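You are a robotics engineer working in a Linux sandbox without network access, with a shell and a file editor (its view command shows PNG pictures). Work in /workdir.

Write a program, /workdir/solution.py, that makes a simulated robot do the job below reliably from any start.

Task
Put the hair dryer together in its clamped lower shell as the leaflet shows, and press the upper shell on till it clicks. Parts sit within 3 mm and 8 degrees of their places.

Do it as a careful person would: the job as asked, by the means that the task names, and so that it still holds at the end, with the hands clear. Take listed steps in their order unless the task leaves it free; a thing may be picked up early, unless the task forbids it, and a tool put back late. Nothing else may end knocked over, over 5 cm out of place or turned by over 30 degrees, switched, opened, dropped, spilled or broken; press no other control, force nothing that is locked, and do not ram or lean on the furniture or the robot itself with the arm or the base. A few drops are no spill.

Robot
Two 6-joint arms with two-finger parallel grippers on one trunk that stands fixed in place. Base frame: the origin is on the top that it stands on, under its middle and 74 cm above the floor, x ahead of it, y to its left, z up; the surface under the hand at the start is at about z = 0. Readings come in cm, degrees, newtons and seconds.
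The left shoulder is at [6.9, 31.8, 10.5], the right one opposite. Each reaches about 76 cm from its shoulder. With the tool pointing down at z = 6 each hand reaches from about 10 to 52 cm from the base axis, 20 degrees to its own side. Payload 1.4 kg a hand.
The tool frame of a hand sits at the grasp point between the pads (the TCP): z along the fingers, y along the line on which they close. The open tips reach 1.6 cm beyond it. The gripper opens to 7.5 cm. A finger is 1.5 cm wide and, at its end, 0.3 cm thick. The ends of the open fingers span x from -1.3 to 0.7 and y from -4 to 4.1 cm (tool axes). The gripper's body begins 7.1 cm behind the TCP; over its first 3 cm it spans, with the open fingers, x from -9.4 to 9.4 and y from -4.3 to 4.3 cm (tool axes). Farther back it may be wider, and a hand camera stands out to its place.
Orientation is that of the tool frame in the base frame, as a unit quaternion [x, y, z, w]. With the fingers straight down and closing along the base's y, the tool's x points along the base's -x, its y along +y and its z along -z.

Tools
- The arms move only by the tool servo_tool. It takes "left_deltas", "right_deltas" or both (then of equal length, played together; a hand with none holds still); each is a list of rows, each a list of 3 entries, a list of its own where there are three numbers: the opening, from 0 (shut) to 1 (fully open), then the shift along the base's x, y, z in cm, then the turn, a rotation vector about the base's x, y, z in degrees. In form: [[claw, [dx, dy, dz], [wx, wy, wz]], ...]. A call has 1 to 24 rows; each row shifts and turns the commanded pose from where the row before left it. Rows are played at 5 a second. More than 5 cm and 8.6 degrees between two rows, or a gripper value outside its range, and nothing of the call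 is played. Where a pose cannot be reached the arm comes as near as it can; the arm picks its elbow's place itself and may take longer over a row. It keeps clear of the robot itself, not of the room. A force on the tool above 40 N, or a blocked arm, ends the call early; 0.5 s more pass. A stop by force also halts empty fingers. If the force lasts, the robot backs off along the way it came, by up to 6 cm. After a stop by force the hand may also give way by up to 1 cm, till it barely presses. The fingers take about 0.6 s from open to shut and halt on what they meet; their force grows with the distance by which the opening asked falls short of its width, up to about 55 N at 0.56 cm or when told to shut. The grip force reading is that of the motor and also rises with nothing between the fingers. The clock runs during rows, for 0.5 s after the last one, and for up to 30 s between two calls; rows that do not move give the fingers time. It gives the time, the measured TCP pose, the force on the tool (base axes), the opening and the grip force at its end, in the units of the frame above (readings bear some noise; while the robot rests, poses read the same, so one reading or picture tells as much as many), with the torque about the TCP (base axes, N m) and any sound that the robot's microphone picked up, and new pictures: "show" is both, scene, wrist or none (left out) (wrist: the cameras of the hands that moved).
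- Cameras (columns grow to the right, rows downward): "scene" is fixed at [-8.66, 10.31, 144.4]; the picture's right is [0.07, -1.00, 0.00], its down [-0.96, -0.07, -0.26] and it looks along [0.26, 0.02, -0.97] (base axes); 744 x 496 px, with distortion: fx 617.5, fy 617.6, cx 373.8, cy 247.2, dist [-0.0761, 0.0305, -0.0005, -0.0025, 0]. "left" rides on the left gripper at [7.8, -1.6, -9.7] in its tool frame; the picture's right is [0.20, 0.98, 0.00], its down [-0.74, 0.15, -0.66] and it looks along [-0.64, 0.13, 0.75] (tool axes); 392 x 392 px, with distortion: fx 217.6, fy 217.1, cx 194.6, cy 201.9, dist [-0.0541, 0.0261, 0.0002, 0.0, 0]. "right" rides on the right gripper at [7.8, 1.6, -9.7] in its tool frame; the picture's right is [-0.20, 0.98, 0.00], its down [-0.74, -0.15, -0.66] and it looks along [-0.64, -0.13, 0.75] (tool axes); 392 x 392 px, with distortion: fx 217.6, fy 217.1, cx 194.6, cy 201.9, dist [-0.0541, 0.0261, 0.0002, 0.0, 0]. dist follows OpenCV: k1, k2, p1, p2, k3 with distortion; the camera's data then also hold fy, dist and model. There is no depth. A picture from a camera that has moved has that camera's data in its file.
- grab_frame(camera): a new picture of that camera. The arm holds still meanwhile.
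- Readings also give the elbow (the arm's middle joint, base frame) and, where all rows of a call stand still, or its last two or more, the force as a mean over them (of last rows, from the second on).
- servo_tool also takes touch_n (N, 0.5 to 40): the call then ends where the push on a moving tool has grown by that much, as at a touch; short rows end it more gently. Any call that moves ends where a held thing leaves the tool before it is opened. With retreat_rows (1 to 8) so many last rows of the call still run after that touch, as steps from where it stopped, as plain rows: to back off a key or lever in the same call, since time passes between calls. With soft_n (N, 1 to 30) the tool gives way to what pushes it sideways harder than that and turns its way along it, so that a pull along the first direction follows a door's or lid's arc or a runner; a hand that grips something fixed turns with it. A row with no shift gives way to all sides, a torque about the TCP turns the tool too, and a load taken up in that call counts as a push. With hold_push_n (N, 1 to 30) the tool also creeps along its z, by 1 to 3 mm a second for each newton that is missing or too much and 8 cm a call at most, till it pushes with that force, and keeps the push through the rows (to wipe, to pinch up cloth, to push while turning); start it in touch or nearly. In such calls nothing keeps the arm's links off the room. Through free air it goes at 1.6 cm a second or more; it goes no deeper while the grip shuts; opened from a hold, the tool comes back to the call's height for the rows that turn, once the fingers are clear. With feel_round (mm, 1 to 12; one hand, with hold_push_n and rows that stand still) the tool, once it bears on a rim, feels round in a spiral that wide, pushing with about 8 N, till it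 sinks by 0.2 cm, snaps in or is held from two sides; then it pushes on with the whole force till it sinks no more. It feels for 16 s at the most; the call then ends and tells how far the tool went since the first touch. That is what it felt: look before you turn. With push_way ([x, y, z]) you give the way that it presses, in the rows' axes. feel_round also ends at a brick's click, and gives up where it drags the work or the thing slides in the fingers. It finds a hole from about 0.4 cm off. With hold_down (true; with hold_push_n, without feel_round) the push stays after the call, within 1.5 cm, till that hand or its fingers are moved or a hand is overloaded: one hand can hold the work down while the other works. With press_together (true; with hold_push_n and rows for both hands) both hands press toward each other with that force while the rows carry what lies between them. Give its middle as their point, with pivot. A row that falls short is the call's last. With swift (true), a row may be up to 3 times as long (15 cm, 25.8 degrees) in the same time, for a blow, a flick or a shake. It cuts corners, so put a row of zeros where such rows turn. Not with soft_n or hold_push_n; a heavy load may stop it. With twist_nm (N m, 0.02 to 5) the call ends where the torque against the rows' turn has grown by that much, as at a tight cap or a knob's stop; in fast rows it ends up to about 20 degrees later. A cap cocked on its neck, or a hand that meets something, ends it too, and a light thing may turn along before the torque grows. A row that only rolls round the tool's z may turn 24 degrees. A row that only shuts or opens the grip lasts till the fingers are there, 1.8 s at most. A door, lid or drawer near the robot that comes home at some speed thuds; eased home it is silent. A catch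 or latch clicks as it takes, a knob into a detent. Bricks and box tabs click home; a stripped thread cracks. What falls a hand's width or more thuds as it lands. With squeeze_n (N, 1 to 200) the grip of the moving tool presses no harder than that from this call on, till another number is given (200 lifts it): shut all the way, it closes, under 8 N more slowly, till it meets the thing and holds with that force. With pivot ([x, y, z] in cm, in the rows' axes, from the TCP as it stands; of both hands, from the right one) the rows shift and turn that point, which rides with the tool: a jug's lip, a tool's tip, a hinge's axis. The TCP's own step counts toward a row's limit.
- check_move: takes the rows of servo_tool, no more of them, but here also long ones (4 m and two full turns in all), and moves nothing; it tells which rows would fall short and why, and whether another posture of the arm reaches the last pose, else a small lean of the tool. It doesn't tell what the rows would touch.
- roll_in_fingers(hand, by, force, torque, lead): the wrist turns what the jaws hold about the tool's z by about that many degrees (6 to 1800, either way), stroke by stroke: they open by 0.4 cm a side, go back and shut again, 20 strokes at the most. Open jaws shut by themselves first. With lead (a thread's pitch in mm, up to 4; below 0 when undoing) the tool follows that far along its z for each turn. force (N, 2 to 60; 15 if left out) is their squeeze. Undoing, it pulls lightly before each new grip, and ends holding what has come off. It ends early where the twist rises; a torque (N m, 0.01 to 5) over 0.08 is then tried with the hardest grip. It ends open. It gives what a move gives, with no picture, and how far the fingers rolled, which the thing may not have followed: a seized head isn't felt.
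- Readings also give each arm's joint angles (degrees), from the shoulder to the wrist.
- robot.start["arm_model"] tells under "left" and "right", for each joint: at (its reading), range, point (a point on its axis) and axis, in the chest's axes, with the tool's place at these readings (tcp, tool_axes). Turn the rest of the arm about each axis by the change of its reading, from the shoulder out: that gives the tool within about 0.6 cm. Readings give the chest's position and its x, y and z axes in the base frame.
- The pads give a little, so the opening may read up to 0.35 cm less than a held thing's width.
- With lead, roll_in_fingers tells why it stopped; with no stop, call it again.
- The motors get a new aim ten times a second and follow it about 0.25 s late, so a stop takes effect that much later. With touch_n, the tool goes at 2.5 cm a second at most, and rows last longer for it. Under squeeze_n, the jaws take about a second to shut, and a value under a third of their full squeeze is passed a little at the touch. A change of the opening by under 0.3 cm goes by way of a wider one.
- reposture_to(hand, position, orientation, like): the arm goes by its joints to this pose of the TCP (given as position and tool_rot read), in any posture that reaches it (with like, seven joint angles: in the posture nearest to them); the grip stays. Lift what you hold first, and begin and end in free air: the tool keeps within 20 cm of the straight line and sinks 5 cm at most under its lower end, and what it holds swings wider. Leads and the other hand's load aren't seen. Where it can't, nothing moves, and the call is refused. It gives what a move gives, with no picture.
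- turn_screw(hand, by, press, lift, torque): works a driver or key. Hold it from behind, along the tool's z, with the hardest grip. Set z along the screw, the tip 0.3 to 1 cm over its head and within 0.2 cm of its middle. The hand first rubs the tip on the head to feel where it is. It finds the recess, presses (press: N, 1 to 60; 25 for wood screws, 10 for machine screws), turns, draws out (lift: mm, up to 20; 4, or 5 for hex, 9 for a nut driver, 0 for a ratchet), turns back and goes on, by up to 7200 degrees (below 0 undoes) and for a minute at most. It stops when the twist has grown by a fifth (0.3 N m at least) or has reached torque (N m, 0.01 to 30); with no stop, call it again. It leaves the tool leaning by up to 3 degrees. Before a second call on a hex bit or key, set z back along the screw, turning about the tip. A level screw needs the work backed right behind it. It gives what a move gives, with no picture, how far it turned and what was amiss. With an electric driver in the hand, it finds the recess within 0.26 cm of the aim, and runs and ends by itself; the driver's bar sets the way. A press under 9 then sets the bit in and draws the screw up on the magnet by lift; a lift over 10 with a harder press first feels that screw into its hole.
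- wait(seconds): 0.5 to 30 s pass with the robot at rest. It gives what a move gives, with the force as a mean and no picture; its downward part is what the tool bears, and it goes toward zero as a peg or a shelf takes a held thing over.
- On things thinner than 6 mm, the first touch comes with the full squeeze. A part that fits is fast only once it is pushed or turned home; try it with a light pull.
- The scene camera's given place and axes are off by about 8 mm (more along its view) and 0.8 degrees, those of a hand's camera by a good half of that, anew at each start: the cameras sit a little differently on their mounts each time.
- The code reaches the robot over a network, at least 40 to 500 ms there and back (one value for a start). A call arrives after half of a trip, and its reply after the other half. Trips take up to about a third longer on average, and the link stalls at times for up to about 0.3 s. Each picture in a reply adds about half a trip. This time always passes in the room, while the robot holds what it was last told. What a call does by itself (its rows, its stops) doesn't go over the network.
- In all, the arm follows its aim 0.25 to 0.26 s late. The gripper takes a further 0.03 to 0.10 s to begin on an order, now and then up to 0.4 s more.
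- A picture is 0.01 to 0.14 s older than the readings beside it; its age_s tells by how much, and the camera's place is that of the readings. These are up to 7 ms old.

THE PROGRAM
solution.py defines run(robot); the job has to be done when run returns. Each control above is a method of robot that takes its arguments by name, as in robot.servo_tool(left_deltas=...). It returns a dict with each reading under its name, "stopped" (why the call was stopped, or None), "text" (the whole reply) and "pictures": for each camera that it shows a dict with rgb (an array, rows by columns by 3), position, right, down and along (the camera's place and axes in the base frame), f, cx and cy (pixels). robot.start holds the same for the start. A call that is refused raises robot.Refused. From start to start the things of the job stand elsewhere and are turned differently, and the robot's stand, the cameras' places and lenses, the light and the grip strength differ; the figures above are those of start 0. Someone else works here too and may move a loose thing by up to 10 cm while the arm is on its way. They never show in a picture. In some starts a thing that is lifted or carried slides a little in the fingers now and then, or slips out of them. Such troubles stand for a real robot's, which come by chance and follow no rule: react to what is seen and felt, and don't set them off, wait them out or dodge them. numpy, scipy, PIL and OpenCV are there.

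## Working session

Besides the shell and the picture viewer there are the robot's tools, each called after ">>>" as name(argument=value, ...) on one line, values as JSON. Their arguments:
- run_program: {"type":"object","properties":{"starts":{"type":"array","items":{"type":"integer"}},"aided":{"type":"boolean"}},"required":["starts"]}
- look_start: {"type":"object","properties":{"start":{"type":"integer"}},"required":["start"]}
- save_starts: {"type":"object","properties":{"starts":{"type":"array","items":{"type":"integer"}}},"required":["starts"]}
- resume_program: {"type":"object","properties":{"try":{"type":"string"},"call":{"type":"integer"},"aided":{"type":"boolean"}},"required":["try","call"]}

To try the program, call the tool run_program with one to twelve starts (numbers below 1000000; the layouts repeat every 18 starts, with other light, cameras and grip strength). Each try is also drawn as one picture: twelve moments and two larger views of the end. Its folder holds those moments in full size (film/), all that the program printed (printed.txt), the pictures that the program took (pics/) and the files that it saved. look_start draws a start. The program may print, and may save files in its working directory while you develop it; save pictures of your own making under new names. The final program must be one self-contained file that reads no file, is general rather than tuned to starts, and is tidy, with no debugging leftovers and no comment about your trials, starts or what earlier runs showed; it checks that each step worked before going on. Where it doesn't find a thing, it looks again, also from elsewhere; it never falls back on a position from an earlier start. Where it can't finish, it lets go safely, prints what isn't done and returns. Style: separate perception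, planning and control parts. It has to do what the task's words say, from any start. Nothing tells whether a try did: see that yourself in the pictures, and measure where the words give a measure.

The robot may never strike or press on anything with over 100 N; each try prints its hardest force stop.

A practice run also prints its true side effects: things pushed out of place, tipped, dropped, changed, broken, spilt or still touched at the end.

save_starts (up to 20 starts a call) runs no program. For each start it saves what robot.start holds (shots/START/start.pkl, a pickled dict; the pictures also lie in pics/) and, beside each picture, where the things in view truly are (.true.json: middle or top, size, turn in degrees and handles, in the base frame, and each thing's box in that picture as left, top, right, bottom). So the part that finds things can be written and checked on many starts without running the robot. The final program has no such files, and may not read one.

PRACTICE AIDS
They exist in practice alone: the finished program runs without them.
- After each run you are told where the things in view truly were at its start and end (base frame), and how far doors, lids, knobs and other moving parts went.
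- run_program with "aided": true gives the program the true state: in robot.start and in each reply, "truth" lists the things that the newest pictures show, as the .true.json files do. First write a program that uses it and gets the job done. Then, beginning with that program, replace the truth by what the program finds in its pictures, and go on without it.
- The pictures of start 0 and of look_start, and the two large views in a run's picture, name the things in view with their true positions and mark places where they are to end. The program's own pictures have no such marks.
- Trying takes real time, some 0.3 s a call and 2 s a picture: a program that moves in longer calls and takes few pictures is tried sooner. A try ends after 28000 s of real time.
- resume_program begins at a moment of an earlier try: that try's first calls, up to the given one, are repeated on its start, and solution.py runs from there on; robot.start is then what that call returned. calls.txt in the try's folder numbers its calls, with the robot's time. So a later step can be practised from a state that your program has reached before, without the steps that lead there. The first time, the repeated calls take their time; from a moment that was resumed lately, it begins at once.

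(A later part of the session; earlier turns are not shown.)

```bash
cd /workdir; cat src/70_job.py
```

```text
# ======================================================================================================================
# Control: the job
# ======================================================================================================================

class Assembly:
    TRIES = 40                                   # steps that one part may take
    PATIENCE = 6                                 # times that the same setback may come
    SQUEEZE = 35.
    MOVED = [1.5, 1.5, .1, 1, 1, 12]             # what may have happened to a part on the table ...
    SLIPPED = [.3, .01, .4, .1, 8, .1]           # ... in the fingers ...
    NUDGED = [.4, .4, .4, 5, 5, 5]               # ... and in the dryer

    def __init__(self, robot):
        self.robot, self.world = robot, World(robot.start)
        self.arms = {hand: Arm(robot, self.world, hand) for hand in HANDS}
        self.fitted, self.oriented, self.trusted, self.failed = [], set(), None, []

    # ---- looking

    def park(self, hand):
        if abs(self.world.belief.joints(hand) - PARK).max() > 5:
            self.arms[hand].travel(PARK)

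    def arm(self, hand):
        """An arm to work with, once the other is out of its way."""
        self.park(other_hand(hand))
        return self.arms[hand]

    def scene(self):
        return self.world.picture('scene', self.robot.grab_frame(camera='scene')['pictures']['scene'])

    def look(self, arm, anchor=None):
        """A picture from a hand, which also tells anew where the arm is against the fixture and the rack.
        The anchor is the one of them that has to be in it."""
        world, picture = self.world, arm.look()
        for thing in (LOWER_SHELL, RACK):
            if thing in world.known and world.best_pictures([picture], thing, world.pose(thing), .03):
                if not world.track(picture, thing) and thing is anchor:
                    world.belief.slacken(arm.hand, .7)
                    world.track(picture, thing)
        return picture

    def prepare(self):
        """Find how the cameras sit on the hands, raise the arms and find the workplace."""
        world = self.world
        world.survey.append(world.picture('scene', self.robot.start['pictures']['scene']))
        world.map_room()
        for hand in HANDS:
            world.calibrate(world.picture(hand, self.robot.start['pictures'][hand]))
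        for hand in HANDS:
            self.park(hand)
        world.survey.append(self.scene())
        world.study_survey()
        for _ in range(3):
            self.survey()
            if all(thing in world.known for thing in (LOWER_SHELL, RACK, LEAFLET)):
                break
        if LOWER_SHELL not in world.known:
            raise Setback('the lower shell was not found')
        self.take_stock(world.survey[::-1][:-1])

    def survey(self, count=3):
        """Look over the table with both hands."""
        world, pictures = self.world, []
        for hand in HANDS:
            for k, q in enumerate(survey_views(world, hand, count)):
                with suppress(Setback):
                    self.arm(hand).travel(q, (5., 2.6)[k % 2])
                    pictures.append(self.arms[hand].look())
                    world.calibrate(pictures[-1])
                    for thing in (LOWER_SHELL, RACK, LEAFLET):
                        if thing in world.known and world.best_pictures(pictures[-1:], thing, world.pose(thing)):
                            world.track(pictures[-1], thing)
        world.survey += pictures
        world.study_survey()
        return pictures

    def take_stock(self, pictures):
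        """Look for the parts whose places are not known, those that are plainest to see first."""
        for part in sorted(PARTS, key=lambda part: (part is not UPPER_SHELL, -part.clarity)):
            if part not in self.world.known and part not in self.fitted:
                self.world.recognise(part, pictures)

    def close_look(self, place, thing, earlier=()):
        """A picture of a place from near by, from another side than the earlier ones."""
        eyes = [picture.pose[:3, 3] for picture in earlier]
        views = [(*view, hand) for hand in HANDS if (view := close_view(self.world, hand, place, thing.mesh.radius, [thing], eyes))]
        if not views:
            raise NoWay(f'no way to look at the {thing.name}')
        _, q, hand = min(views, key=lambda view: view[0] + 2 * bool(earlier and view[2] != earlier[0].camera))
        self.arm(hand).travel(q, FULL_OPENING)
        return self.look(self.arms[hand])

    def inspect(self, part, place):
        """Find out how a part lies near that place, from two sides or more."""
        world = self.world
        hints = [world.pose(part)] if part in world.known else []
        earlier = hints if part in self.oriented else []
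        hints = hints + [T for T in world.homes(part) if length(part.middle(T) - place) < 4]
        pictures = [self.close_look(place, part)]
        for enough in (np.inf, part.sure, World.GOOD + .05, World.GOOD + .05):
            quality = world.recognise(part, pictures, place, hints)
            if quality > enough and world.settle_direction(part, pictures, earlier):
                self.oriented.add(part)
                self.check_neighbours(part, pictures)
                return True
            if len(pictures) == 4 or len(pictures) > 1 and not quality:
                return False
            place = part.middle(world.pose(part)) if quality else place
            pictures.append(self.close_look(place, part, pictures))

    def confirm(self, part, picture):
        """Tell whether a part is where it has been left, looking from other sides if a picture leaves doubt."""
        pictures = [picture]
        while not self.world.bears_out(pictures[-1], part):
            if len(pictures) == 3:
                return False
            pictures.append(self.close_look(part.middle(self.world.pose(part)), part, pictures))
        return True

    def check_neighbours(self, part, pictures):
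        """Bring the loose parts around a part up to date, so that the hand keeps clear of them."""
        world = self.world
        for other in PARTS:
            if other in world.known and other not in [part, *self.fitted, *DISC_PARTS]:
                T = world.pose(other)
                near = length(other.middle(T) - part.middle(world.pose(part))) < 10 + other.mesh.radius
                views = world.best_pictures(pictures, other, T)[:2] if near else []
                if views and not any([world.track(picture, other, self.MOVED) for picture in views]):
                    if not world.recognise(other, pictures, other.middle(T)):
                        world.put(other, T, self.MOVED)

    def find(self, part):
        """Make sure of a loose part: where it was seen last, then wherever new pictures suggest."""
        world = self.world
        with suppress(NoWay):
            if part in world.known and self.inspect(part, part.middle(world.pose(part))):
                return
        for thorough in (False, True):
            world.forget(part)
            pictures = self.survey() if thorough else []
            for hand in HANDS:
                self.park(hand)
            pictures.append(self.scene())
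            seen = [part.middle(world.pose(part))] if world.recognise(part, pictures) else []
            for place in seen or world.candidates(part, part.rests + part.props, pictures)[:1 + 2 * thorough]:
                with suppress(NoWay):
                    if self.inspect(part, place):
                        return
        world.forget(part)
        raise Setback(f'the {part.name} was not found')

    # ---- handling

    def above(self, hand, T):
        q = self.world.belief.joints_for(hand, raised(T, HOVER))
        if joint_room(q) < -1:
            raise Setback(f'the {hand} hand cannot reach there')
        return q

    def pick(self, arm, part, planned, width):
        world, hand = self.world, arm.hand
        grip, opening = inv(world.pose(part)) @ planned, free_opening(world, hand, part, planned, width, .1)
        arm.travel(self.above(hand, planned), opening)
        for height, leeway in ((HOVER, self.MOVED), (1.6, None)):
            arm.settle(raised(world.pose(part) @ grip, height), .05 * height + .05)
            fit = world.track(self.look(arm), part, leeway)
            change = difference(planned, world.pose(part) @ grip)
            if leeway and not fit or length(change[:3]) > 2.5 or length(change[3:]) > 15:
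                raise Setback(f'the {part.name} is not where it was')
        self.reach_round(arm, part, world.pose(part) @ grip, width, opening)
        self.grasp(arm, width, opening)
        felt, world.widths[hand] = part.as_felt(grip, width, world.opening[hand])
        if not self.holds(arm):
            self.let_go(arm, opening)
            raise Setback(f'the fingers did not close on the {part.name}')
        off = untwist(inv(arm.tool) @ world.pose(part) @ grip) * [1, 0, 1, 0, 1, 0]
        world.put(part, twist(off) @ inv(felt), [.1, .03, .1, .5, 2, .5], hand)
        arm.glide(shift(z=HOVER) @ arm.tool, .5)
        self.check_hold(arm, part)

    def reach_round(self, arm, part, goal, width, opening):
        """Bring the open fingers to their grip. Where that is low, they go down till they touch."""
        underside = apply(self.world.pose(part), part.mesh.vertices)[:, 2].min()
        height = apply(goal, finger_balls(opening)[:, :3])[:, 2].min() - underside
        if width > SNUG and height < .9:
            arm.straddle(goal)
        else:
            if opening < width + 1.2 and abs(goal[2, 1]) < .1:
                arm.line_up(goal, .3, .06)
            if height > .3:
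                return arm.settle(goal, .08, .12)
            arm.lower(goal, .07)
        arm.glide(arm.tool)

    def grasp(self, arm, width, opening):
        """Shut the fingers. Where they meet something wider than is due, try a little higher."""
        for retry in (True, True, False):
            arm.set_opening(0, squeeze_n=self.SQUEEZE)
            if not retry or self.world.opening[arm.hand] < width + .3:
                return
            arm.set_opening(opening)
            arm.settle(raised(arm.tool, .3), .08, .08)

    def holds(self, arm):
        return -.36 < self.world.opening[arm.hand] - self.world.widths[arm.hand] < .3 and self.world.opening[arm.hand] > .1

    def check_hold(self, arm, part, anchor=None):
        """See that a part is still in the fingers, and how."""
        if not self.holds(arm):
            raise Setback(f'the {part.name} slipped out')
        self.world.track(self.look(arm, anchor), part, self.SLIPPED)

    def let_go(self, arm, opening):
        """Stop pressing, open the fingers as far as there is room, and draw them up."""
        arm.glide(arm.tool)
        part = self.world.held(arm.hand)
        if part:
            self.world.belief.hand_over(part.name, None)
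        arm.set_opening(opening)
        reached = self.world.opening[arm.hand]
        if reached < min(opening, FULL_OPENING) - .12:
            arm.set_opening(reached - .05)
        arm.glide(raised(arm.tool, HOVER), .5)

    def put_down(self, arm, part, place):
        world, floor = self.world, self.world.support(part.middle(place)[:2], 1.)[0]
        place = shift(z=floor) @ place

        def goal():
            return place @ inv(world.belief.local(part.name))
        arm.travel(self.above(arm.hand, goal()))
        self.check_hold(arm, part)
        arm.settle(shift(z=1.6) @ goal(), .3, .4)
        arm.line_up(goal(), .9, .3)
        arm.lower(goal())
        world.touch_down(part, place[2, 3])
        self.let_go(arm, world.widths[arm.hand] + 1.2)
        world.belief.loosen(part.name, [.2, .2, .05, 1, 1, 3])
        if any(length((place - brink)[2, :3]) < .1 for brink in part.brinks):
            world.put(part, upright(world.pose(part), floor) @ part.rests[0], [.5, .5, .05, 1, 1, 8])
        self.trusted = part if world.track(self.look(arm), part, self.MOVED) else None

    def work_in(self, arm, goal):
        """Lower a part into its seat, wriggling where it catches. Gives the height that seems to be left."""
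        for size in (0, .45, .65, .85):
            if size:
                arm.wriggle(goal, size)
            arm.lower(goal, .07, arm.FIRM if size else arm.TOUCH)
            if arm.height_over(goal) < .2:
                break
        return arm.height_over(goal) if length(difference(arm.tool, goal)[:2]) < .35 else np.inf

    def insert(self, arm, part, anchor, seat):
        """Set a part into the lower shell or the rack."""
        world, entry = self.world, part.entry + .3 * (anchor is RACK)

        def goal():
            return world.pose(anchor) @ seat @ inv(world.belief.local(part.name))
        arm.travel(self.above(arm.hand, goal()))
        self.check_hold(arm, part, anchor)
        for allowed in (.3, .55 * part.entry, .55 * part.entry):
            arm.settle(shift(z=entry + 1.3) @ goal(), .2, .3)
            arm.line_up(goal(), entry + .8, .15)
            self.check_hold(arm, part, anchor)
            arm.line_up(goal(), entry + .25, .05)
            if (left := self.work_in(arm, goal())) < allowed:
                break
            arm.glide(shift(z=entry + 2) @ goal())
            world.belief.loosen(part.name, np.multiply(self.SLIPPED, .25))
        else:
            raise Setback(f'the {part.name} did not go in')
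        self.let_go(arm, free_opening(world, arm.hand, part, goal(), world.widths[arm.hand], .3))
        world.belief.loosen(part.name, [.08, .08, .1, 1, 1, 1])
        self.trusted = part if left < .3 and self.confirm(part, self.look(arm)) else None

    def press(self, point):
        """Press on a point of the upper shell with shut fingers, harder and harder till it clicks."""
        world = self.world
        hand, T = press_pose(world, point) or (None, None)
        if hand is None:
            raise Setback('no hand can press there')
        arm = self.arm(hand)
        arm.travel(self.above(hand, world.pose(LOWER_SHELL) @ T), 0.)
        self.look(arm, LOWER_SHELL)
        goal = world.pose(LOWER_SHELL) @ T
        arm.settle(shift(z=1.6) @ goal, .2, .3)
        arm.line_up(goal, .9, .15)
        arm.lower(goal)
        for depth in (1.4, 2.2, 3., 3.6):
            arm.push(goal, depth)
            if arm.clicked or arm.reply[f'{hand}_force'][2] > 25:
                break
        arm.glide(shift(z=HOVER) @ goal)
        world.track(self.look(arm), UPPER_SHELL, self.NUDGED)

    def in_place(self, part):
        distance, angle = part.misfit(self.world.in_dryer(part))
        return distance < .28 and angle < 7

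    # ---- the job

    def advance(self, part):
        """Tell whether a part is in its place. If it is not, take it one step nearer."""
        world = self.world
        if not world.holder(part) and self.trusted is not part:
            self.find(part)
        if world.evidence.get(part, 0) < 0:
            world.turn_round(part)
        if not world.holder(part) and self.in_place(part):
            return True
        self.trusted = None
        step = Router(world, part, self.failed).next_step() or Router(world, part, self.failed, .5).next_step()
        if step is None:
            raise Setback(f'no grip takes the {part.name} to its place')
        self.failed.append(step)
        self.carry_out(step, part)
        self.failed = self.failed[:-1] if world.holder(part) else []
        return False

    def carry_out(self, step, part):
        world, arm = self.world, self.arm(step.hand)
        if not world.holder(part):
            self.pick(arm, part, step.tool, step.width)
        elif step.anchor:
            self.insert(arm, part, step.anchor, inv(world.pose(step.anchor)) @ step.tool @ world.belief.local(part.name))
        else:
            self.put_down(arm, part, step.tool @ world.belief.local(part.name))

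    def recover(self):
        """After a setback, see what the hands still hold, and take them out of the work."""
        world = self.world
        for arm in self.arms.values():
            with suppress(Setback):
                stopped = arm.reply.get('stopped')
                arm.send([arm.command] * 4)
                if stopped:
                    arm.resync()
            part = world.held(arm.hand)
            if part and not self.holds(arm):
                T = world.pose(part)
                self.oriented.discard(part)
                world.put(part, shift(z=min(0, part.seat[2, 3] - T[2, 3])) @ T, self.MOVED)

    def fit(self, part):
        """Bring a part to its place."""
        self.trusted = part if part in DISC_PARTS and part in self.world.known else None
        self.failed, setbacks = [], []
        for _ in range(self.TRIES):
            try:
                if self.advance(part):
                    self.fitted.append(part)
                    return
            except Setback as setback:
                print(f'{part.name}: {setback}')
                self.recover()
                setbacks.append(str(setback))
                if setbacks.count(setbacks[-1]) == self.PATIENCE:
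                    break
        raise Setback(f'the {part.name} could not be fitted')

    def check_inside(self):
        """Look at all that has been fitted. Gives the parts that are not in their places."""
        world, doubted = self.world, list(self.fitted)
        for part in doubted:
            world.belief.loosen(part.name, [.05, .05, .05, 1, 1, 1])
        pictures = []
        while doubted and len(pictures) < 6:
            pictures.append(self.close_look(doubted[0].middle(world.pose(doubted[0])), doubted[0], pictures[-1:]))
            shown = [part for part in doubted if world.best_pictures(pictures[-1:], part, world.pose(part))]
            good = [part for part in shown if world.bears_out(pictures[-1], part) and self.in_place(part)]
            doubted = [part for part in doubted[1:] + doubted[:1] if part not in good]
        return [part for part in PARTS if part in doubted]

    def close(self):
        """Set the upper shell on and press it till it clicks."""
        for arm in self.arms.values():
            arm.clicked = False
        self.fit(UPPER_SHELL)
        for point in PRESS_POINTS:
            try:
                self.press(point)
            except Setback as setback:
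                print(f'pressing: {setback}')
                self.recover()
            if any(arm.clicked for arm in self.arms.values()):
                return
        raise Setback('the upper shell did not click')

    def give_up(self, arm, part):
        """Put a held part down at a free place, or else on what is below it."""
        world = self.world
        with suppress(Setback):
            if step := Router(world, part).way_down():
                self.carry_out(step, part)
        with suppress(Setback):
            if world.holder(part):
                arm.lower(shift(z=-apply(world.pose(part), part.mesh.vertices)[:, 2].min()) @ arm.tool)
                self.let_go(arm, world.widths[arm.hand] + 1.2)

    def withdraw(self):
        """Put down what is still held and take the hands clear."""
        for arm in self.arms.values():
            if part := self.world.held(arm.hand):
                self.give_up(arm, part)
            with suppress(Setback):
                self.park(arm.hand)

    def run(self):
        try:
            self.prepare()
            for part in PARTS[:-1]:
                self.fit(part)
            for part in self.check_inside():
                self.fitted.remove(part)
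                self.fit(part)
            self.close()
            print('The hair dryer is assembled and its upper shell has clicked home.')
        except Setback as setback:
            missing = ', '.join(part.name for part in PARTS if part not in self.fitted) or 'none'
            print(f'Not done: {setback}. Parts that are not in their places: {missing}.')
        self.withdraw()


def run(robot):
    Assembly(robot).run()
```

```bash
cd /workdir; cat src/10_geometry.py; cat tmp/m1.py; cat build.sh
```

```text
"""Assemble a hair dryer in its clamped lower shell with two light arms.

Perception  finds the workplace and the parts by fitting shape models to the pictures. One Kalman filter holds
            their poses together with the errors of the arms and cameras.
Planning    chooses views, grips (by way of the table where one grip will not do) and clear paths.
Control     moves the arms, checks each grip and each fit, and tries again where one fails.

Lengths are in cm, angles in degrees, poses are 4 x 4 matrices. The dryer's frame has its origin on the table under
the crossing of barrel and handle, y toward the nozzle and x away from the handle. A fitted part has the same axes.
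"""
from contextlib import contextmanager, suppress
from dataclasses import dataclass, field
from functools import cached_property, partial
from itertools import product

import cv2
import numpy as np
from scipy.ndimage import distance_transform_edt
from scipy.spatial import ConvexHull
from scipy.spatial.transform import Rotation

# ======================================================================================================================
# Geometry
# ======================================================================================================================

DEG = np.pi / 180


def turn(axis, degrees):
    angle = np.radians(degrees)
    T = np.tile(np.eye(4), np.shape(angle) + (1, 1))
    i, j = (axis + 1) % 3, (axis + 2) % 3
    T[..., i, i] = T[..., j, j] = np.cos(angle)
    T[..., j, i], T[..., i, j] = np.sin(angle), -np.sin(angle)
    return T


rx, ry, rz = (partial(turn, axis) for axis in range(3))


def shift(x=0., y=0., z=0.):
    xyz = np.stack(np.broadcast_arrays(x, y, z), -1)
    T = np.tile(np.eye(4), xyz.shape[:-1] + (1, 1))
    T[..., :3, 3] = xyz
    return T


def pose(rotation, position):
    T = shift(*np.moveaxis(np.asarray(position, float), -1, 0))
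    T[..., :3, :3] = rotation.as_matrix()
    return T


inv = np.linalg.inv


def apply(T, points):
    offset = T[..., None, :3, 3] if T.ndim > 2 else T[:3, 3]
    return np.asarray(points, float) @ T[..., :3, :3].swapaxes(-1, -2) + offset


def length(v):
    return np.sqrt(np.square(v).sum(-1))


def unit(v):
    return v / (length(v)[..., None] + 1e-12)


def twist(x):
    """Pose from a shift and a rotation vector in radians."""
    return pose(Rotation.from_rotvec(x[..., 3:]), x[..., :3])


def untwist(T):
    return np.concatenate([T[..., :3, 3], Rotation.from_matrix(T[..., :3, :3]).as_rotvec()], -1)


def adjoint(T):
    """Takes a small twist in T's own frame to the same motion in its parent's."""
    R = T[:3, :3]
    return np.block([[R, np.cross(T[:3, 3], R.T).T], [0 * R, R]])


def difference(A, B):
    """Shift and turn (degrees) along the base's axes that take A to B."""
    rotation = Rotation.from_matrix(B[..., :3, :3] @ A[..., :3, :3].swapaxes(-1, -2))
    return np.concatenate([B[..., :3, 3] - A[..., :3, 3], rotation.as_rotvec(degrees=True)], -1)


def stepped(T, step):
    """The pose that differs from T by that shift and turn."""
    step = np.asarray(step, float)
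    rotation = Rotation.from_rotvec(step[..., 3:], degrees=True) * Rotation.from_matrix(T[:3, :3])
    return pose(rotation, T[:3, 3] + step[..., :3])


def tilt_of(T):
    return np.degrees(np.arccos(np.clip(T[..., 2, 2], -1, 1)))


def upright(T, z):
    """The level pose at height z that is nearest to T."""
    return shift(T[0, 3], T[1, 3], z) @ rz(np.degrees(np.arctan2(T[1, 0] - T[0, 1], T[0, 0] + T[1, 1])))


def grid(*axes):
    return np.stack(np.meshgrid(*axes, indexing='ij'), -1).reshape(-1, len(axes)).astype(float)


# ======================================================================================================================
# The robot
# ======================================================================================================================

HANDS = ('left', 'right')
BASE = {'left': np.array([6., 30., 10.5]), 'right': np.array([6., -30., 10.5])}
AXES = (2, 1, 1, 1, 0, 2)
LINKS = np.array([[2, 0, 0], [0, 0, 26.4], [24.5, 0, 6], [0, 0, -7.4], [0, 0, 0], [-4.4, 0, -16.63]])
LINK_MASSES = (0, 1.5, 1., .4, .4, .8)
JOINT_LOW = np.array([-148., -88., -66., -178., -88., -118.])
JOINT_HIGH = np.array([148., 118., 85., -2., 88., 118.])
DOWN = np.diag([-1., 1., -1., 1.])
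FULL_OPENING = 7.5
TIP = 1.6
PADS_GIVE = .07

# Sections of a finger: z, back edge, front edge, inner face, outer face (the last two from the jaw's plane).
FINGER = np.array([[TIP, -.67, .6, 0, .256], [-1.14, -3.02, .635, .07, .716], [-3.42, -5.14, .665, .24, 1.635],
                   [-5.04, -7.19, .685, .345, 2.274], [-6.18, -9.5, .7, .42, 2.4]])

# Balls (x, y, z, radius) that cover the links, each in its link's frame, and the hand without its fingers.
LINK_BALLS = [np.array(balls, float) for balls in (
    [[0, 0, -6.5, 4.5], [1, 0, -1, 5]],
    [[0, 0, 6, 3.7], [0, 0, 11, 3.5], [0, 0, 16, 3.5], [0, 0, 21, 3.8], [0, 0, 26.4, 4.8]],
    [[3, 0, 5, 4.5], [9, 0, 6, 3.3], [14, 0, 6, 3.3], [19, 0, 6, 3.3], [24.5, 0, 6, 4]],
    [[0, 0, -6, 3.8], [5, 0, -7.4, 4.2]])]
PALM_BALLS = np.array([[-4.4, 0, -14, 3.4], [-4.4, 0, -10.8, 3.6], [2, 0, -12.5, 1.5], [5, 0, -11.8, 1.5]]
                      + [[x, y, -7.9, 1.2] for x in (-8.5, -4.4, -.2) for y in (-3.5, 0, 3.5)])
CAMERA_BALL = {'left': [8.8, -1.8, -10.8, 2.4], 'right': [8.8, 1.8, -10.8, 2.4]}
ARM_BALL_COUNT = sum(map(len, LINK_BALLS))
CAMERA_BALL_INDEX = ARM_BALL_COUNT + len(PALM_BALLS)
BLUNT_BALL_COUNT = CAMERA_BALL_INDEX + 9    # with the camera and the fingers' roots


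def link_frames(hand, q):
    """Frames of the six links and of the tool for joint angles q."""
    T, frames = shift(*BASE[hand]), []
    for k, (axis, link) in enumerate(zip(AXES, LINKS)):
        frames.append(T @ turn(axis, q[..., k]))
        T = frames[-1] @ shift(*link)
    return frames + [T @ DOWN]


def tool_pose(hand, q):
    return link_frames(hand, q)[-1]


def joint_angles(hand, T):
    """Inverse kinematics; not a number where T is out of reach."""
    R = (T @ DOWN)[..., :3, :3]
    wrist = T[..., :3, 3] - R @ LINKS[5] - BASE[hand]
    swing = np.arctan2(wrist[..., 1], wrist[..., 0])
    M = rz(-swing / DEG)[..., :3, :3] @ R
    pitch = np.arctan2(M[..., 0, 2], M[..., 2, 2])
    out = length(wrist[..., :2]) - LINKS[3, 2] * np.sin(pitch) - LINKS[0, 0]
    up = wrist[..., 2] - LINKS[3, 2] * np.cos(pitch)
    upper, lower = length(LINKS[1]), length(LINKS[2])
    cosine = (out ** 2 + up ** 2 - upper ** 2 - lower ** 2) / (2 * upper * lower)
    bend = np.arccos(np.where(abs(cosine) <= 1, cosine, np.nan))
    shoulder = np.arctan2(out, up) - np.arctan2(lower * np.sin(bend), upper + lower * cosine)
    elbow = bend - np.arctan2(LINKS[2, 0], LINKS[2, 2])
    side, roll = -np.arcsin(np.clip(M[..., 1, 2], -1, 1)), np.arctan2(M[..., 1, 0], M[..., 1, 1])
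    return np.stack([swing, shoulder, elbow, pitch - shoulder - elbow, side, roll], -1) / DEG


def joint_room(q):
    """Degrees that are left to the nearest joint limit."""
    return np.nan_to_num(np.minimum(q - JOINT_LOW, JOINT_HIGH - q).min(-1), nan=-99.)


def gravity_torques(hand, q):
    frames = link_frames(hand, q)
    middles = np.array([apply(T, link / 2) for T, link in zip(frames, LINKS)])
    return np.array([np.cross(LINK_MASSES[k:] @ (middles[k:] - frames[k][:3, 3]), [0, 0, -.0981]) @ frames[k][:3, axis]
                     for k, axis in enumerate(AXES)])


def finger_balls(opening):
    balls = []
    for z in (-6.2, -5., -3.5, -2.2, -1.1, -.2, .45, 1., 1.45):
        back, front, inner, outer = (np.interp(-z, -FINGER[:, 0], column) for column in FINGER.T[1:])
        radius = (outer - inner) / 2
        for x in np.linspace(back + radius, front - radius, 3 if z > -3 else 4):
            balls += [[x, side * (opening / 2 + inner + radius), z, radius] for side in (-1, 1)]
    return np.array(balls)


def robot_balls(hand, q, opening, load=()):
    """Centres and radii of the balls that cover an arm, its hand and a load given in the tool's frame."""
    frames = link_frames(hand, q)
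    tool = np.vstack([PALM_BALLS, CAMERA_BALL[hand], finger_balls(opening), *load])
    sets = list(zip(frames, LINK_BALLS)) + [(frames[-1], tool)]
    return (np.concatenate([apply(T, balls[:, :3]) for T, balls in sets], -2),
            np.concatenate([balls[:, 3] for _, balls in sets]))


import sys; sys.path.insert(0,'dev')
import sol as S, trace_, numpy as np, cv2
ims=[]
for a in sys.argv[1:]:
    run,ns=a.split(':'); ns=list(map(int,ns.split(','))); C=trace_.load(run); w=S.World(C[0][2])
    for n,(name,kw,r) in enumerate(C[:max(ns)+1]):
        if 'left_position' in r: w.read(r)
        if n in ns:
            for cam,p in r['pictures'].items():
                pic=w.picture(cam,p); im=np.clip((p['rgb']/255.)**.6*255,0,255).astype(np.uint8)
                m=pic.covered if hasattr(pic,'covered') else pic.mask
                im[m>0]=im[m>0]*[1,.6,.6]; cv2.putText(im,f'{run[4:]} {n} {cam}',(2,385),0,.45,(255,255,0)); ims.append(im)
    del C
ims+=[ims[0]*0]*(-len(ims)%3)
cv2.imwrite('tmp/a.png',np.vstack([np.hstack(ims[k:k+3]) for k in range(0,len(ims),3)])[...,::-1])
#!/bin/bash
# ./build.sh [driver]: concatenates src into dev/sol.py; solution.py is the plain program, or a dev wrapper around it
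cd /workdir && cat src/*.py > dev/sol.py
if [ -z "$1" ]; then cp dev/sol.py solution.py; else
 n=sol_$(date +%H%M%S); mkdir -p dev/v; cp dev/sol.py dev/v/$n.py
 printf "import sys; sys.path[:0] = ['/workdir/dev', '/workdir/dev/v']\nimport $n as S, trace_\ndef run(robot): trace_.drive(S, robot, '$1', ${2:-None})\n" > solution.py
fi
```

```bash
cd /workdir; cat src/30_vision.py
```

```text
# ======================================================================================================================
# Perception: pictures, and fitting a shape to a picture
# ======================================================================================================================

GLARE = 250     # from here on a colour is cut off


class Lens:
    def __init__(self, data):
        self.focal = np.array([data['f'], data.get('fy', data['f'])])
        self.centre = np.array([data['cx'], data['cy']])
        self.distortion = np.array(data.get('dist', np.zeros(5)), float)
        self.size = np.array(data['rgb'].shape[1::-1])

    def _bend(self, x):
        k1, k2, p1, p2, k3 = self.distortion
        r2 = np.minimum((x * x).sum(-1, keepdims=True), 2.5)
        xy = 2 * x[..., :1] * x[..., 1:]
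        return x * (1 + r2 * (k1 + r2 * (k2 + r2 * k3))) + xy * [p1, p2] + (r2 + 2 * x * x) * [p2, p1]

    def project(self, points):
        return self._bend(points[..., :2] / np.maximum(points[..., 2:], .01)) * self.focal + self.centre

    def rays(self, uv):
        goal = x = (uv - self.centre) / self.focal
        for _ in range(5):
            x = x + goal - self._bend(x)
        return np.concatenate([x, np.ones_like(x[..., :1])], -1)

    def inside(self, uv, border=2):
        return ((uv >= border) & (uv <= self.size - 1 - border)).all(-1)

    def slopes(self, T, points):
        """Change of the points' pixels (n, 2, 6) with a twist of their frame T."""
        P = apply(T, points)
        g = np.eye(2) * (self.focal / P[:, 2:])[:, None]
        g = np.concatenate([g, -g @ P[:, :2, None] / P[:, 2:, None]], -1) @ T[:3, :3]
        return np.concatenate([g, np.cross(points[:, None], g)], -1)


def sample(image, uv):
    uv = uv.astype(np.float32)
    return cv2.remap(image, uv[..., 0], uv[..., 1], cv2.INTER_LINEAR, borderMode=cv2.BORDER_REPLICATE)


def tone_of(rgb):
    log = np.log(rgb + 12)
    return np.stack([log.mean(-1), log[..., 0] - log[..., 1], log[..., 1] - log[..., 2]], -1)


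def colour_of(tone):
    log = tone[..., 1:2] * [1, 0, 0] - tone[..., 2:] * [0, 0, 1]
    return np.exp(log - log.mean(-1, keepdims=True) + tone[..., :1]) - 12


def table_tone(rgb, earlier):
    """The table's tone in a picture, given those in the camera's earlier ones. The blue plates tell where to look for
    it, and what it is where it is glaring."""
    colours = cv2.blur(rgb.astype(np.float32), (3, 3))[::3, ::3].reshape(-1, 3)
    glaring = colours.max(1) > GLARE
    tones = tone_of(colours[~glaring])
    tone = usual = np.median(earlier, 0) if earlier else tone_of(PAINT_RGB[PAINT['table']])
    blue = tones[(length(tones[:, 1:] - tone[1:] + .33) < .16) & (tones[:, 0] > 4.3)]
    if len(blue) > 200:
        tone = np.r_[np.percentile(blue[:, 0], 60) + .5, np.median(blue[:, 1:], 0) + .335]
    for _ in range(3):
        alike = tones[(length(tones[:, 1:] - tone[1:]) < .035) & (tones[:, 0] > 4.6)]
        if len(alike) > 500:
            tone = np.r_[tone[0] if glaring.sum() > len(alike) / 2 else np.percentile(alike[:, 0], 60), np.median(alike[:, 1:], 0)]
    return usual if len(earlier) > 3 and length((tone - usual)[1:]) > .03 else tone


class Picture:
    """A picture, the table's tone in it, and what is known of where it was taken."""

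    def __init__(self, camera, data, table):
        self.camera, self.lens, self.raw, self.table = camera, Lens(data), data['rgb'], table
        self.pose = self.posture = self.gripper = None
        self.cover = np.full(self.raw.shape[:2], np.inf, np.float32)

    @cached_property
    def palette(self):
        """The colour of each paint in full light."""
        return colour_of(tone_of(PAINT_RGB) - tone_of(PAINT_RGB[PAINT['table']]) + self.table)

    @cached_property
    def paints(self):
        """For each paint, how likely each pixel is to show it, from 0 to 255."""
        tones, odds = tone_of(cv2.GaussianBlur(self.raw.astype(np.float32), (0, 0), .6)), []
        for mean, spread in np.array(list(TONES.values())):
            lit = mean + self.table + np.outer([-.8, 0, .8], [spread[0], 0, 0])
            spread = (spread * [.75, 1, 1]).astype(np.float32)
            odds.append(sum((1 + np.square((tones - tone) / spread).sum(-1) / 8) ** -5.5 / (3 * spread.prod())
                            for tone in tone_of(np.minimum(colour_of(lit), 255)).astype(np.float32)))
        return np.tensordot(255 * PAINT_TONES, odds / (np.sum(odds, 0) + .5), 1).astype(np.uint8)

    def cover_with_balls(self, centres, radii):
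        """Note how near the robot is in each pixel."""
        P = apply(inv(self.pose), centres)
        for k in np.argsort(-P[:, 2]):
            if P[k, 2] > 1.5 * radii[k] and length(P[k, :2]) < 2 * P[k, 2]:
                radius = 1.1 * self.lens.focal[0] * radii[k] * length(P[k]) / P[k, 2] ** 2 + 2
                cv2.circle(self.cover, self.lens.project(P[k]).astype(int), int(radius), float(P[k, 2]), -1)

    def silhouette(self, solids, margin):
        """Mask of solids that are given in the camera's frame."""
        mask = np.zeros(self.cover.shape, np.uint8)
        for vertices, faces, _ in solids:
            uv = np.clip(self.lens.project(vertices), -3000, 3000).round().astype(np.int32)
            for face in faces[(vertices[faces, 2] > .5).all(1)]:
                cv2.fillConvexPoly(mask, uv[face], 1)
        return cv2.dilate(mask, np.ones((2 * margin + 1,) * 2, np.uint8)) > 0

    def shows(self, points):
        """Which points of the camera's frame are in the picture and not behind an arm."""
        uv = self.lens.project(points)
        column, row = np.moveaxis(np.clip(uv, 0, self.lens.size - 1).astype(int), -1, 0)
        return self.lens.inside(uv, 3) & (points[..., 2] > 2) & (points[..., 2] < self.cover[row, column])


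def cast(rays, bodies, up):
    """Depth, body number, paint and light of what each ray (z = 1) meets. Bodies are (mesh, pose in the camera)."""
    triangles, marks = [], []
    for k, (mesh, T) in enumerate(bodies):
        corners, normals = apply(T, mesh.vertices)[mesh.faces], mesh.normals @ T[:3, :3].T
        front = ((normals * corners[:, 0]).sum(1) < -1e-4) & (corners[..., 2].max(1) > .5)
        triangles.append(corners[front])
        marks.append(np.c_[np.full(front.sum(), k), mesh.paints[front], .6 + .4 * np.clip(normals[front] @ up, -.4, 1)])
    triangles, marks = np.concatenate(triangles), np.concatenate(marks)
    flat = triangles[..., :2] / np.maximum(triangles[..., 2:], 1e-3)
    low, high = flat.min(1), flat.max(1)
    inverse = inv(triangles.swapaxes(1, 2)).astype(np.float32)

    depth, met = np.full(len(rays), np.inf), np.tile([-1., PAINT['table'], 1.], (len(rays), 1))
    tile = np.floor(rays[:, :2] / .16) @ [1, 1000]
    for group in (np.flatnonzero(tile == k) for k in np.unique(tile)):
        near = np.flatnonzero(((low <= rays[group, :2].max(0)) & (high >= rays[group, :2].min(0))).all(1))
        if len(near):
            weights = inverse[near] @ rays[group].T.astype(np.float32)
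            nearness = np.where(weights.min(1) >= -1e-6, weights.sum(1), 0)
            hit = nearness.max(0) > 0
            depth[group[hit]], met[group[hit]] = 1 / nearness.max(0)[hit], marks[near[nearness.argmax(0)[hit]]]
    return depth, met[:, 0].astype(int), met[:, 1].astype(int), met[:, 2]


def thinned(items, limit):
    return items[np.linspace(0, len(items) - 1, min(limit, len(items))).astype(int)]


class Outline:
    """The points on a mesh's edges that a picture should show, with what lies `gap` pixels to either side."""

    def __init__(self, picture, mesh, T, others, gap, limit):
        self.picture = picture
        front = ((mesh.points - inv(T)[:3, 3])[:, None] * mesh.normals[mesh.sides]).sum(-1) < 0
        edge = (front[:, 0] != front[:, 1]) | mesh.sharp & front[:, 0]
        chosen = thinned(np.flatnonzero(edge & picture.shows(apply(T, mesh.points))), limit)
        self.points, self.runs = mesh.points[chosen], mesh.runs[chosen]
        P, (uv, normal, span) = apply(T, self.points), self.place(T)
        rays = np.concatenate([P / P[:, 2:], *(picture.lens.rays(uv + side * gap * normal) for side in (1, -1))])
        met = cast(rays, [(mesh, T), *others], picture.pose[2, :3])
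        depth, owner, paint, light = (values.reshape(3, -1) for values in met)
        seen = ~((owner > 0) & (depth < P[:, 2] - .15)).any(0) & (depth[0] > P[:, 2] - .06) & (span > .4)
        self.points, self.runs, self.weight = self.points[seen], self.runs[seen], np.minimum(span[seen] / 3, 1.5)
        self.own, self.paint, self.light = owner[1:, seen] == 0, paint[1:, seen], light[1:, seen]

    def place(self, T):
        """Pixel, normal and length in pixels of each piece of edge."""
        uv = self.picture.lens.project(apply(T, self.points))
        run = (self.picture.lens.project(apply(T, self.points + .05 * self.runs)) - uv) / .05
        return uv, unit(run[:, ::-1] * [1, -1]), length(run)

    def match(self, T, reach):
        """For each point: where the picture has such an edge, its normal, the trust in it and the most that can be."""
        uv, normal, _ = self.place(T)
        offsets = np.arange(-reach - 1, reach + 1.01, .5)
        across = uv[:, None] + offsets[:, None] * normal[:, None]
        rgb, gain = self.picture.raw.astype(np.float32), np.exp(5.25 - min(self.picture.table[0], 5.4))
        profile = sum(sample(rgb, across + k * normal[:, None, ::-1] * [1, -1]) for k in (-.8, .8)) / 2
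        painted = np.minimum(self.picture.palette[self.paint] * self.light[..., None], 255)
        sides = np.where(self.own[..., None], painted, [profile[:, -1], profile[:, 0]])
        step, slope = gain * (sides[0] - sides[1]), gain * (profile[:, 2:] - profile[:, :-2])
        alike = (unit(slope - .5 * slope.mean(-1, keepdims=True)) * unit(step - .5 * step.mean(-1, keepdims=True))[:, None]).sum(-1)
        strength = length(slope)
        before, peak, after = strength[:, :-2], strength[:, 1:-1], strength[:, 2:]
        clear = np.clip(peak / (.25 * length(step)[:, None] + 1e-6), 0, 1.5) * np.clip(alike[:, 1:-1] / .4 - .4, 0, 1)
        merit = (peak >= before) * (peak > after) * (peak > 3) * clear * np.exp(-.5 * (offsets[2:-2] / reach) ** 2)
        best = np.arange(len(uv)), merit.argmax(1)
        bulge = np.minimum(before[best] - 2 * peak[best] + after[best], -1e-6)
        found = offsets[2:-2][best[1]] + np.clip(.25 * (before[best] - after[best]) / bulge, -.5, .5)
        due = self.weight * (length(step) > 14) * self.own.any(0)
        trust = due * (merit[best] > .15) * np.minimum(peak[best] / 14, 1) * np.minimum(2 * clear[best], 1)
        return uv + found[:, None] * normal, normal, trust, due


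class Stencil:
    """Probes that a mesh's paints should fill, on its faces and inside its outline, and should not fill outside it."""

    def __init__(self, picture, mesh, T, others):
        self.picture, self.T = picture, T
        middle = apply(T, mesh.middle)
        radius = picture.lens.focal[0] * mesh.radius / max(middle[2], mesh.radius)
        self.gap = np.clip(radius / 10, 1.2, 3.5)
        outline = Outline(picture, mesh, T, others, self.gap, 500)
        uv, normal, _ = outline.place(T)
        differ = (PAINT_TONES[outline.paint[0]] * PAINT_TONES[outline.paint[1]]).sum(1) == 0
        side, k = np.nonzero(outline.own & (differ | ~outline.own[::-1]))
        self.size = outline.weight[k].sum()
        if len(k) < 10:
            self.size = 0
            return
        side, k = thinned(side, 120), thinned(k, 120)
        inward, weight = self.gap * normal[k] * (1 - 2 * side[:, None]), .6 * outline.weight[k] / outline.weight[k].sum()

        mesh_uv = grid(*(np.linspace(low, high, 15)[1:-1] for low, high in zip(uv.min(0), uv.max(0))))
        rays = picture.lens.rays(mesh_uv)
        depth, owner, paint, _ = cast(rays, [(mesh, T), *others], picture.pose[2, :3])
        on = np.flatnonzero(owner == 0)
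        on = on[picture.shows(rays[on] * depth[on, None])]
        self.points = np.concatenate([outline.points[k]] * 2 + [apply(inv(T), rays[on] * depth[on, None])])
        self.uv = np.concatenate([uv[k] + inward, uv[k] - inward, mesh_uv[on]])
        self.paint = np.concatenate([outline.paint[side, k]] * 2 + [paint[on]])
        self.weight = np.r_[weight, -weight * differ[k], np.full(len(on), .4 / max(len(on), 1))]

    def scores(self, uv):
        column, row = (np.clip(uv[..., k] + .5, 0, self.picture.lens.size[k] - 1).astype(int) for k in (0, 1))
        return self.picture.paints[self.paint, row, column] @ (self.weight / 255).astype(np.float32)

    def search(self, spread, rng):
        """Score and pose of the best place within a covariance, and how many pixels away that is."""
        slopes = self.picture.lens.slopes(self.T, self.points).astype(np.float32)
        values, vectors = np.linalg.eigh(spread)
        root = vectors * np.sqrt(np.maximum(values, 0))
        pixels = (slopes @ root).reshape(-1, 6).astype(np.float32)
        values, vectors = np.linalg.eigh(pixels.T @ pixels / len(self.uv))
        count = int(np.clip(8 * np.sqrt(1 + values / self.gap ** 2).prod(), 100, 5000))
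        tries = np.vstack([np.zeros(6), 1.2 * rng.normal(size=(count, 6))])
        for width in (1., .7, .45, .25, None):
            moves = (tries.astype(np.float32) @ pixels.T).reshape(len(tries), -1, 2)
            scores = self.scores(self.uv.astype(np.float32) + moves)
            order = np.argsort(.004 * np.square(tries).sum(1) - scores)
            if width:
                noise = rng.normal(size=(240, 6)) / np.sqrt(2 + 3 * values / (width * self.gap) ** 2) @ vectors.T
                tries = np.vstack([tries[order[:8]], np.tile(tries[order[:8]], (30, 1)) + noise])
        best = order[0]
        return scores[best], self.T @ twist(root @ tries[best]), length(moves[best]).mean()


@dataclass
class Fit:
    T: np.ndarray            # the mesh's pose in the camera
    information: np.ndarray  # what the picture alone says about a twist of that pose ...
    pull: np.ndarray         # ... and where it would take it
    colours: float           # how well the colours agree, up to 1
    edges: float             # share of the expected edges that are there
    size: float              # how much outline is in view
    quality: float = 0.      # both agreements against those of a good picture


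def fit_edges(picture, mesh, others, T, prior, spread, reaches=(3, 2, 1.5, 1.5)):
    """Draw a pose T onto the picture's edges, against a prior pose with that covariance."""
    for k, reach in enumerate(reaches):
        if k % 2 == 0:
            outline = Outline(picture, mesh, T, others, 1.1, 2500)
            if len(outline.points) < 10:
                return None
        goal, normal, trust, due = outline.match(T, reach)
        scale = max(.5, reach / 3.3)
        for _ in range(3):
            miss = ((goal - picture.lens.project(apply(T, outline.points))) * normal).sum(1)
            weight = trust / (scale ** 2 + miss ** 2) * min(1, 2 / np.sqrt(trust.sum() + 1e-9))
            J = (picture.lens.slopes(T, outline.points) * normal[..., None]).sum(1)
            information, pull = J.T @ (J * weight[:, None]), J.T @ (weight * miss)
            change = np.linalg.solve(spread @ information + np.eye(6), spread @ pull + untwist(inv(T) @ prior))
            T, miss, pull = T @ twist(change), miss - J @ change, pull - information @ change
    stencil = Stencil(picture, mesh, T, others)
    edges = np.minimum(1.5 * trust, due)[abs(miss) < .8].sum() / (due.sum() + 1e-9)
    return Fit(T, information, pull, stencil.scores(stencil.uv) if stencil.size else 0., edges, due.sum())


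def fit_colours(picture, mesh, others, T, spread, rng):
    """Score and pose of the best match of a mesh's colours near T."""
    score = -1.
    for share in (1., .15):
        stencil = Stencil(picture, mesh, T, others)
        if not stencil.size:
            break
        score, T, pixels = stencil.search(share * spread, rng)
        if pixels < 3 * stencil.gap:
            break
    return score, T


# ======================================================================================================================
# Perception: the filter over arms, cameras and things
# ======================================================================================================================

def camera_pose(data):
    return pose(Rotation.from_matrix(np.transpose([data['right'], data['down'], data['along']])), data['position'])


def read_pose(reply, hand):
    return pose(Rotation.from_quat(reply[f'{hand}_tool_rot']), reply[f'{hand}_position'])


def covariance(T, sigmas, held=False):
    """Covariance of a twist of T, from spreads in cm and degrees along its parent's axes and, as a seventh, about its
    own y. A held thing turns about the tool's origin, any other about its own."""
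    root = adjoint(inv(T if held else shift(*-T[:3, 3]) @ T)) * np.multiply(sigmas[:6], [1, 1, 1, DEG, DEG, DEG])
    return root @ root.T + np.diag([0, 0, 0, 0, np.radians(sum(sigmas[6:])) ** 2, 0])


@dataclass
class Posture:
    """An arm's joint readings, the way each joint last moved, and the torque of gravity on it."""
    q: np.ndarray
    way: np.ndarray
    load: np.ndarray


class Belief:
    """Extended Kalman filter. A joint is off from its reading by an offset, sag, play and a passing slack."""
    SLACK = .09

    def __init__(self, start):
        self.x, self.P = np.zeros(0), np.zeros((0, 0))
        self.index, self.origin, self.holder, self.posture = {}, {}, {}, {}
        for hand in HANDS:
            for term, sigmas in (('offset', [2.] * 6), ('sag', [0, .12, .15, .6, .6, .6]), ('play', [.15] * 6),
                                 ('slack', [self.SLACK] * 6), ('stand', [.2, .2, .3])):
                self._reset((hand, term), np.diag(np.square(sigmas)))
            mount = inv(read_pose(start, hand)) @ camera_pose(start['pictures'][hand])
            self.put((hand, 'mount'), mount, [.5, .5, .5, .6, .6, .6])
        self.put('scene', camera_pose(start['pictures']['scene']), [.8, .8, 1.2, .7, .7, .7])

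    def _reset(self, key, spread):
        if key not in self.index:
            self.index[key] = np.arange(len(spread)) + len(self.x)
            self.x, self.P = np.pad(self.x, (0, len(spread))), np.pad(self.P, (0, len(spread)))
        at = self.index[key]
        self.x[at], self.P[at], self.P[:, at] = 0, 0, 0
        self.P[np.ix_(at, at)] = spread

    def put(self, key, T, sigmas, holder=None):
        """Start afresh with a body at T, on the table or in a hand."""
        self._reset(key, covariance(T, sigmas, holder))
        self.origin[key], self.holder[key] = T, holder

    def spread(self, key, sigmas):
        return covariance(self.local(key), sigmas, self.holder[key])

    def loosen(self, key, sigmas):
        """Allow for a body having moved by about that much along its parent's axes."""
        self.P[np.ix_(self.index[key], self.index[key])] += self.spread(key, sigmas)

    def slacken(self, hand, degrees):
        """Allow for an arm's joints being off by about that much more in this posture."""
        self.P[self.index[hand, 'slack'], self.index[hand, 'slack']] += degrees ** 2

    def read(self, hand, q):
        old = self.posture.get(hand)
        way = np.clip(old.way + (q - old.q) / .25, -1, 1) if old else np.zeros(6)
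        self.assume(hand, Posture(q, way, gravity_torques(hand, q)))

    def assume(self, hand, posture):
        change = abs(posture.q - self.posture.get(hand, posture).q)
        at, kept = self.index[hand, 'slack'], np.exp(-change / 6 - change.max() / 30)
        self.x[at] *= kept
        self.P[at] *= kept[:, None]
        self.P[:, at] *= kept
        self.P[at, at] += self.SLACK ** 2 * (1 - kept ** 2)
        self.posture[hand] = posture

    def _value(self, key, x):
        return (self.x if x is None else x)[..., self.index[key]]

    def joint_error(self, hand, load, x=None):
        offset, sag, play, slack = (self._value((hand, term), x) for term in ('offset', 'sag', 'play', 'slack'))
        return offset + sag * load + play * self.posture[hand].way + slack

    def joints(self, hand, x=None):
        return self.posture[hand].q + self.joint_error(hand, self.posture[hand].load, x)

    def tool(self, hand, x=None):
        return shift(*np.moveaxis(self._value((hand, 'stand'), x), -1, 0)) @ tool_pose(hand, self.joints(hand, x))

    def joints_for(self, hand, T):
        return joint_angles(hand, shift(*-self._value((hand, 'stand'), None)) @ T)

    def readings_at(self, hand, q):
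        """What the joints read when they truly are at q."""
        return q - self.joint_error(hand, gravity_torques(hand, q))

    def local(self, key, x=None):
        return self.origin[key] @ twist(self._value(key, x))

    def body(self, key, x=None):
        return self.tool(self.holder[key], x) @ self.local(key, x) if self.holder[key] else self.local(key, x)

    def camera(self, name, x=None):
        return self.tool(name, x) @ self.local((name, 'mount'), x) if name in HANDS else self.local(name, x)

    def linearise(self, relation):
        """A pose that depends on the state, and the change of its twist with the state."""
        T = relation(self.x)
        return T, untwist(inv(T) @ relation(self.x + 1e-4 * np.eye(len(self.x)))).T * 1e4

    def predict(self, relation):
        T, G = self.linearise(relation)
        return T, G @ self.P @ G.T

    def absorb(self, relation, T, information, pull=np.zeros(6)):
        """Take in a measurement of such a pose."""
        before = self.x
        for _ in range(2):
            predicted, G = self.linearise(relation)
            gain = self.P @ G.T @ inv(np.eye(6) + information @ G @ self.P @ G.T)
            self.x = before + gain @ (pull - information @ (untwist(inv(T) @ predicted) - G @ (self.x - before)))
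        self.P = self.P - gain @ information @ G @ self.P
        self.P = (self.P + self.P.T) / 2

    def hand_over(self, key, holder):
        """From now on a body moves with that hand, or with none."""
        T, G = self.linearise(lambda x: inv(self.tool(holder, x)) @ self.body(key, x) if holder else self.body(key, x))
        change = np.eye(len(self.x))
        change[self.index[key]] = G
        self.P, self.x[self.index[key]] = change @ self.P @ change.T, 0
        self.origin[key], self.holder[key] = T, holder
```

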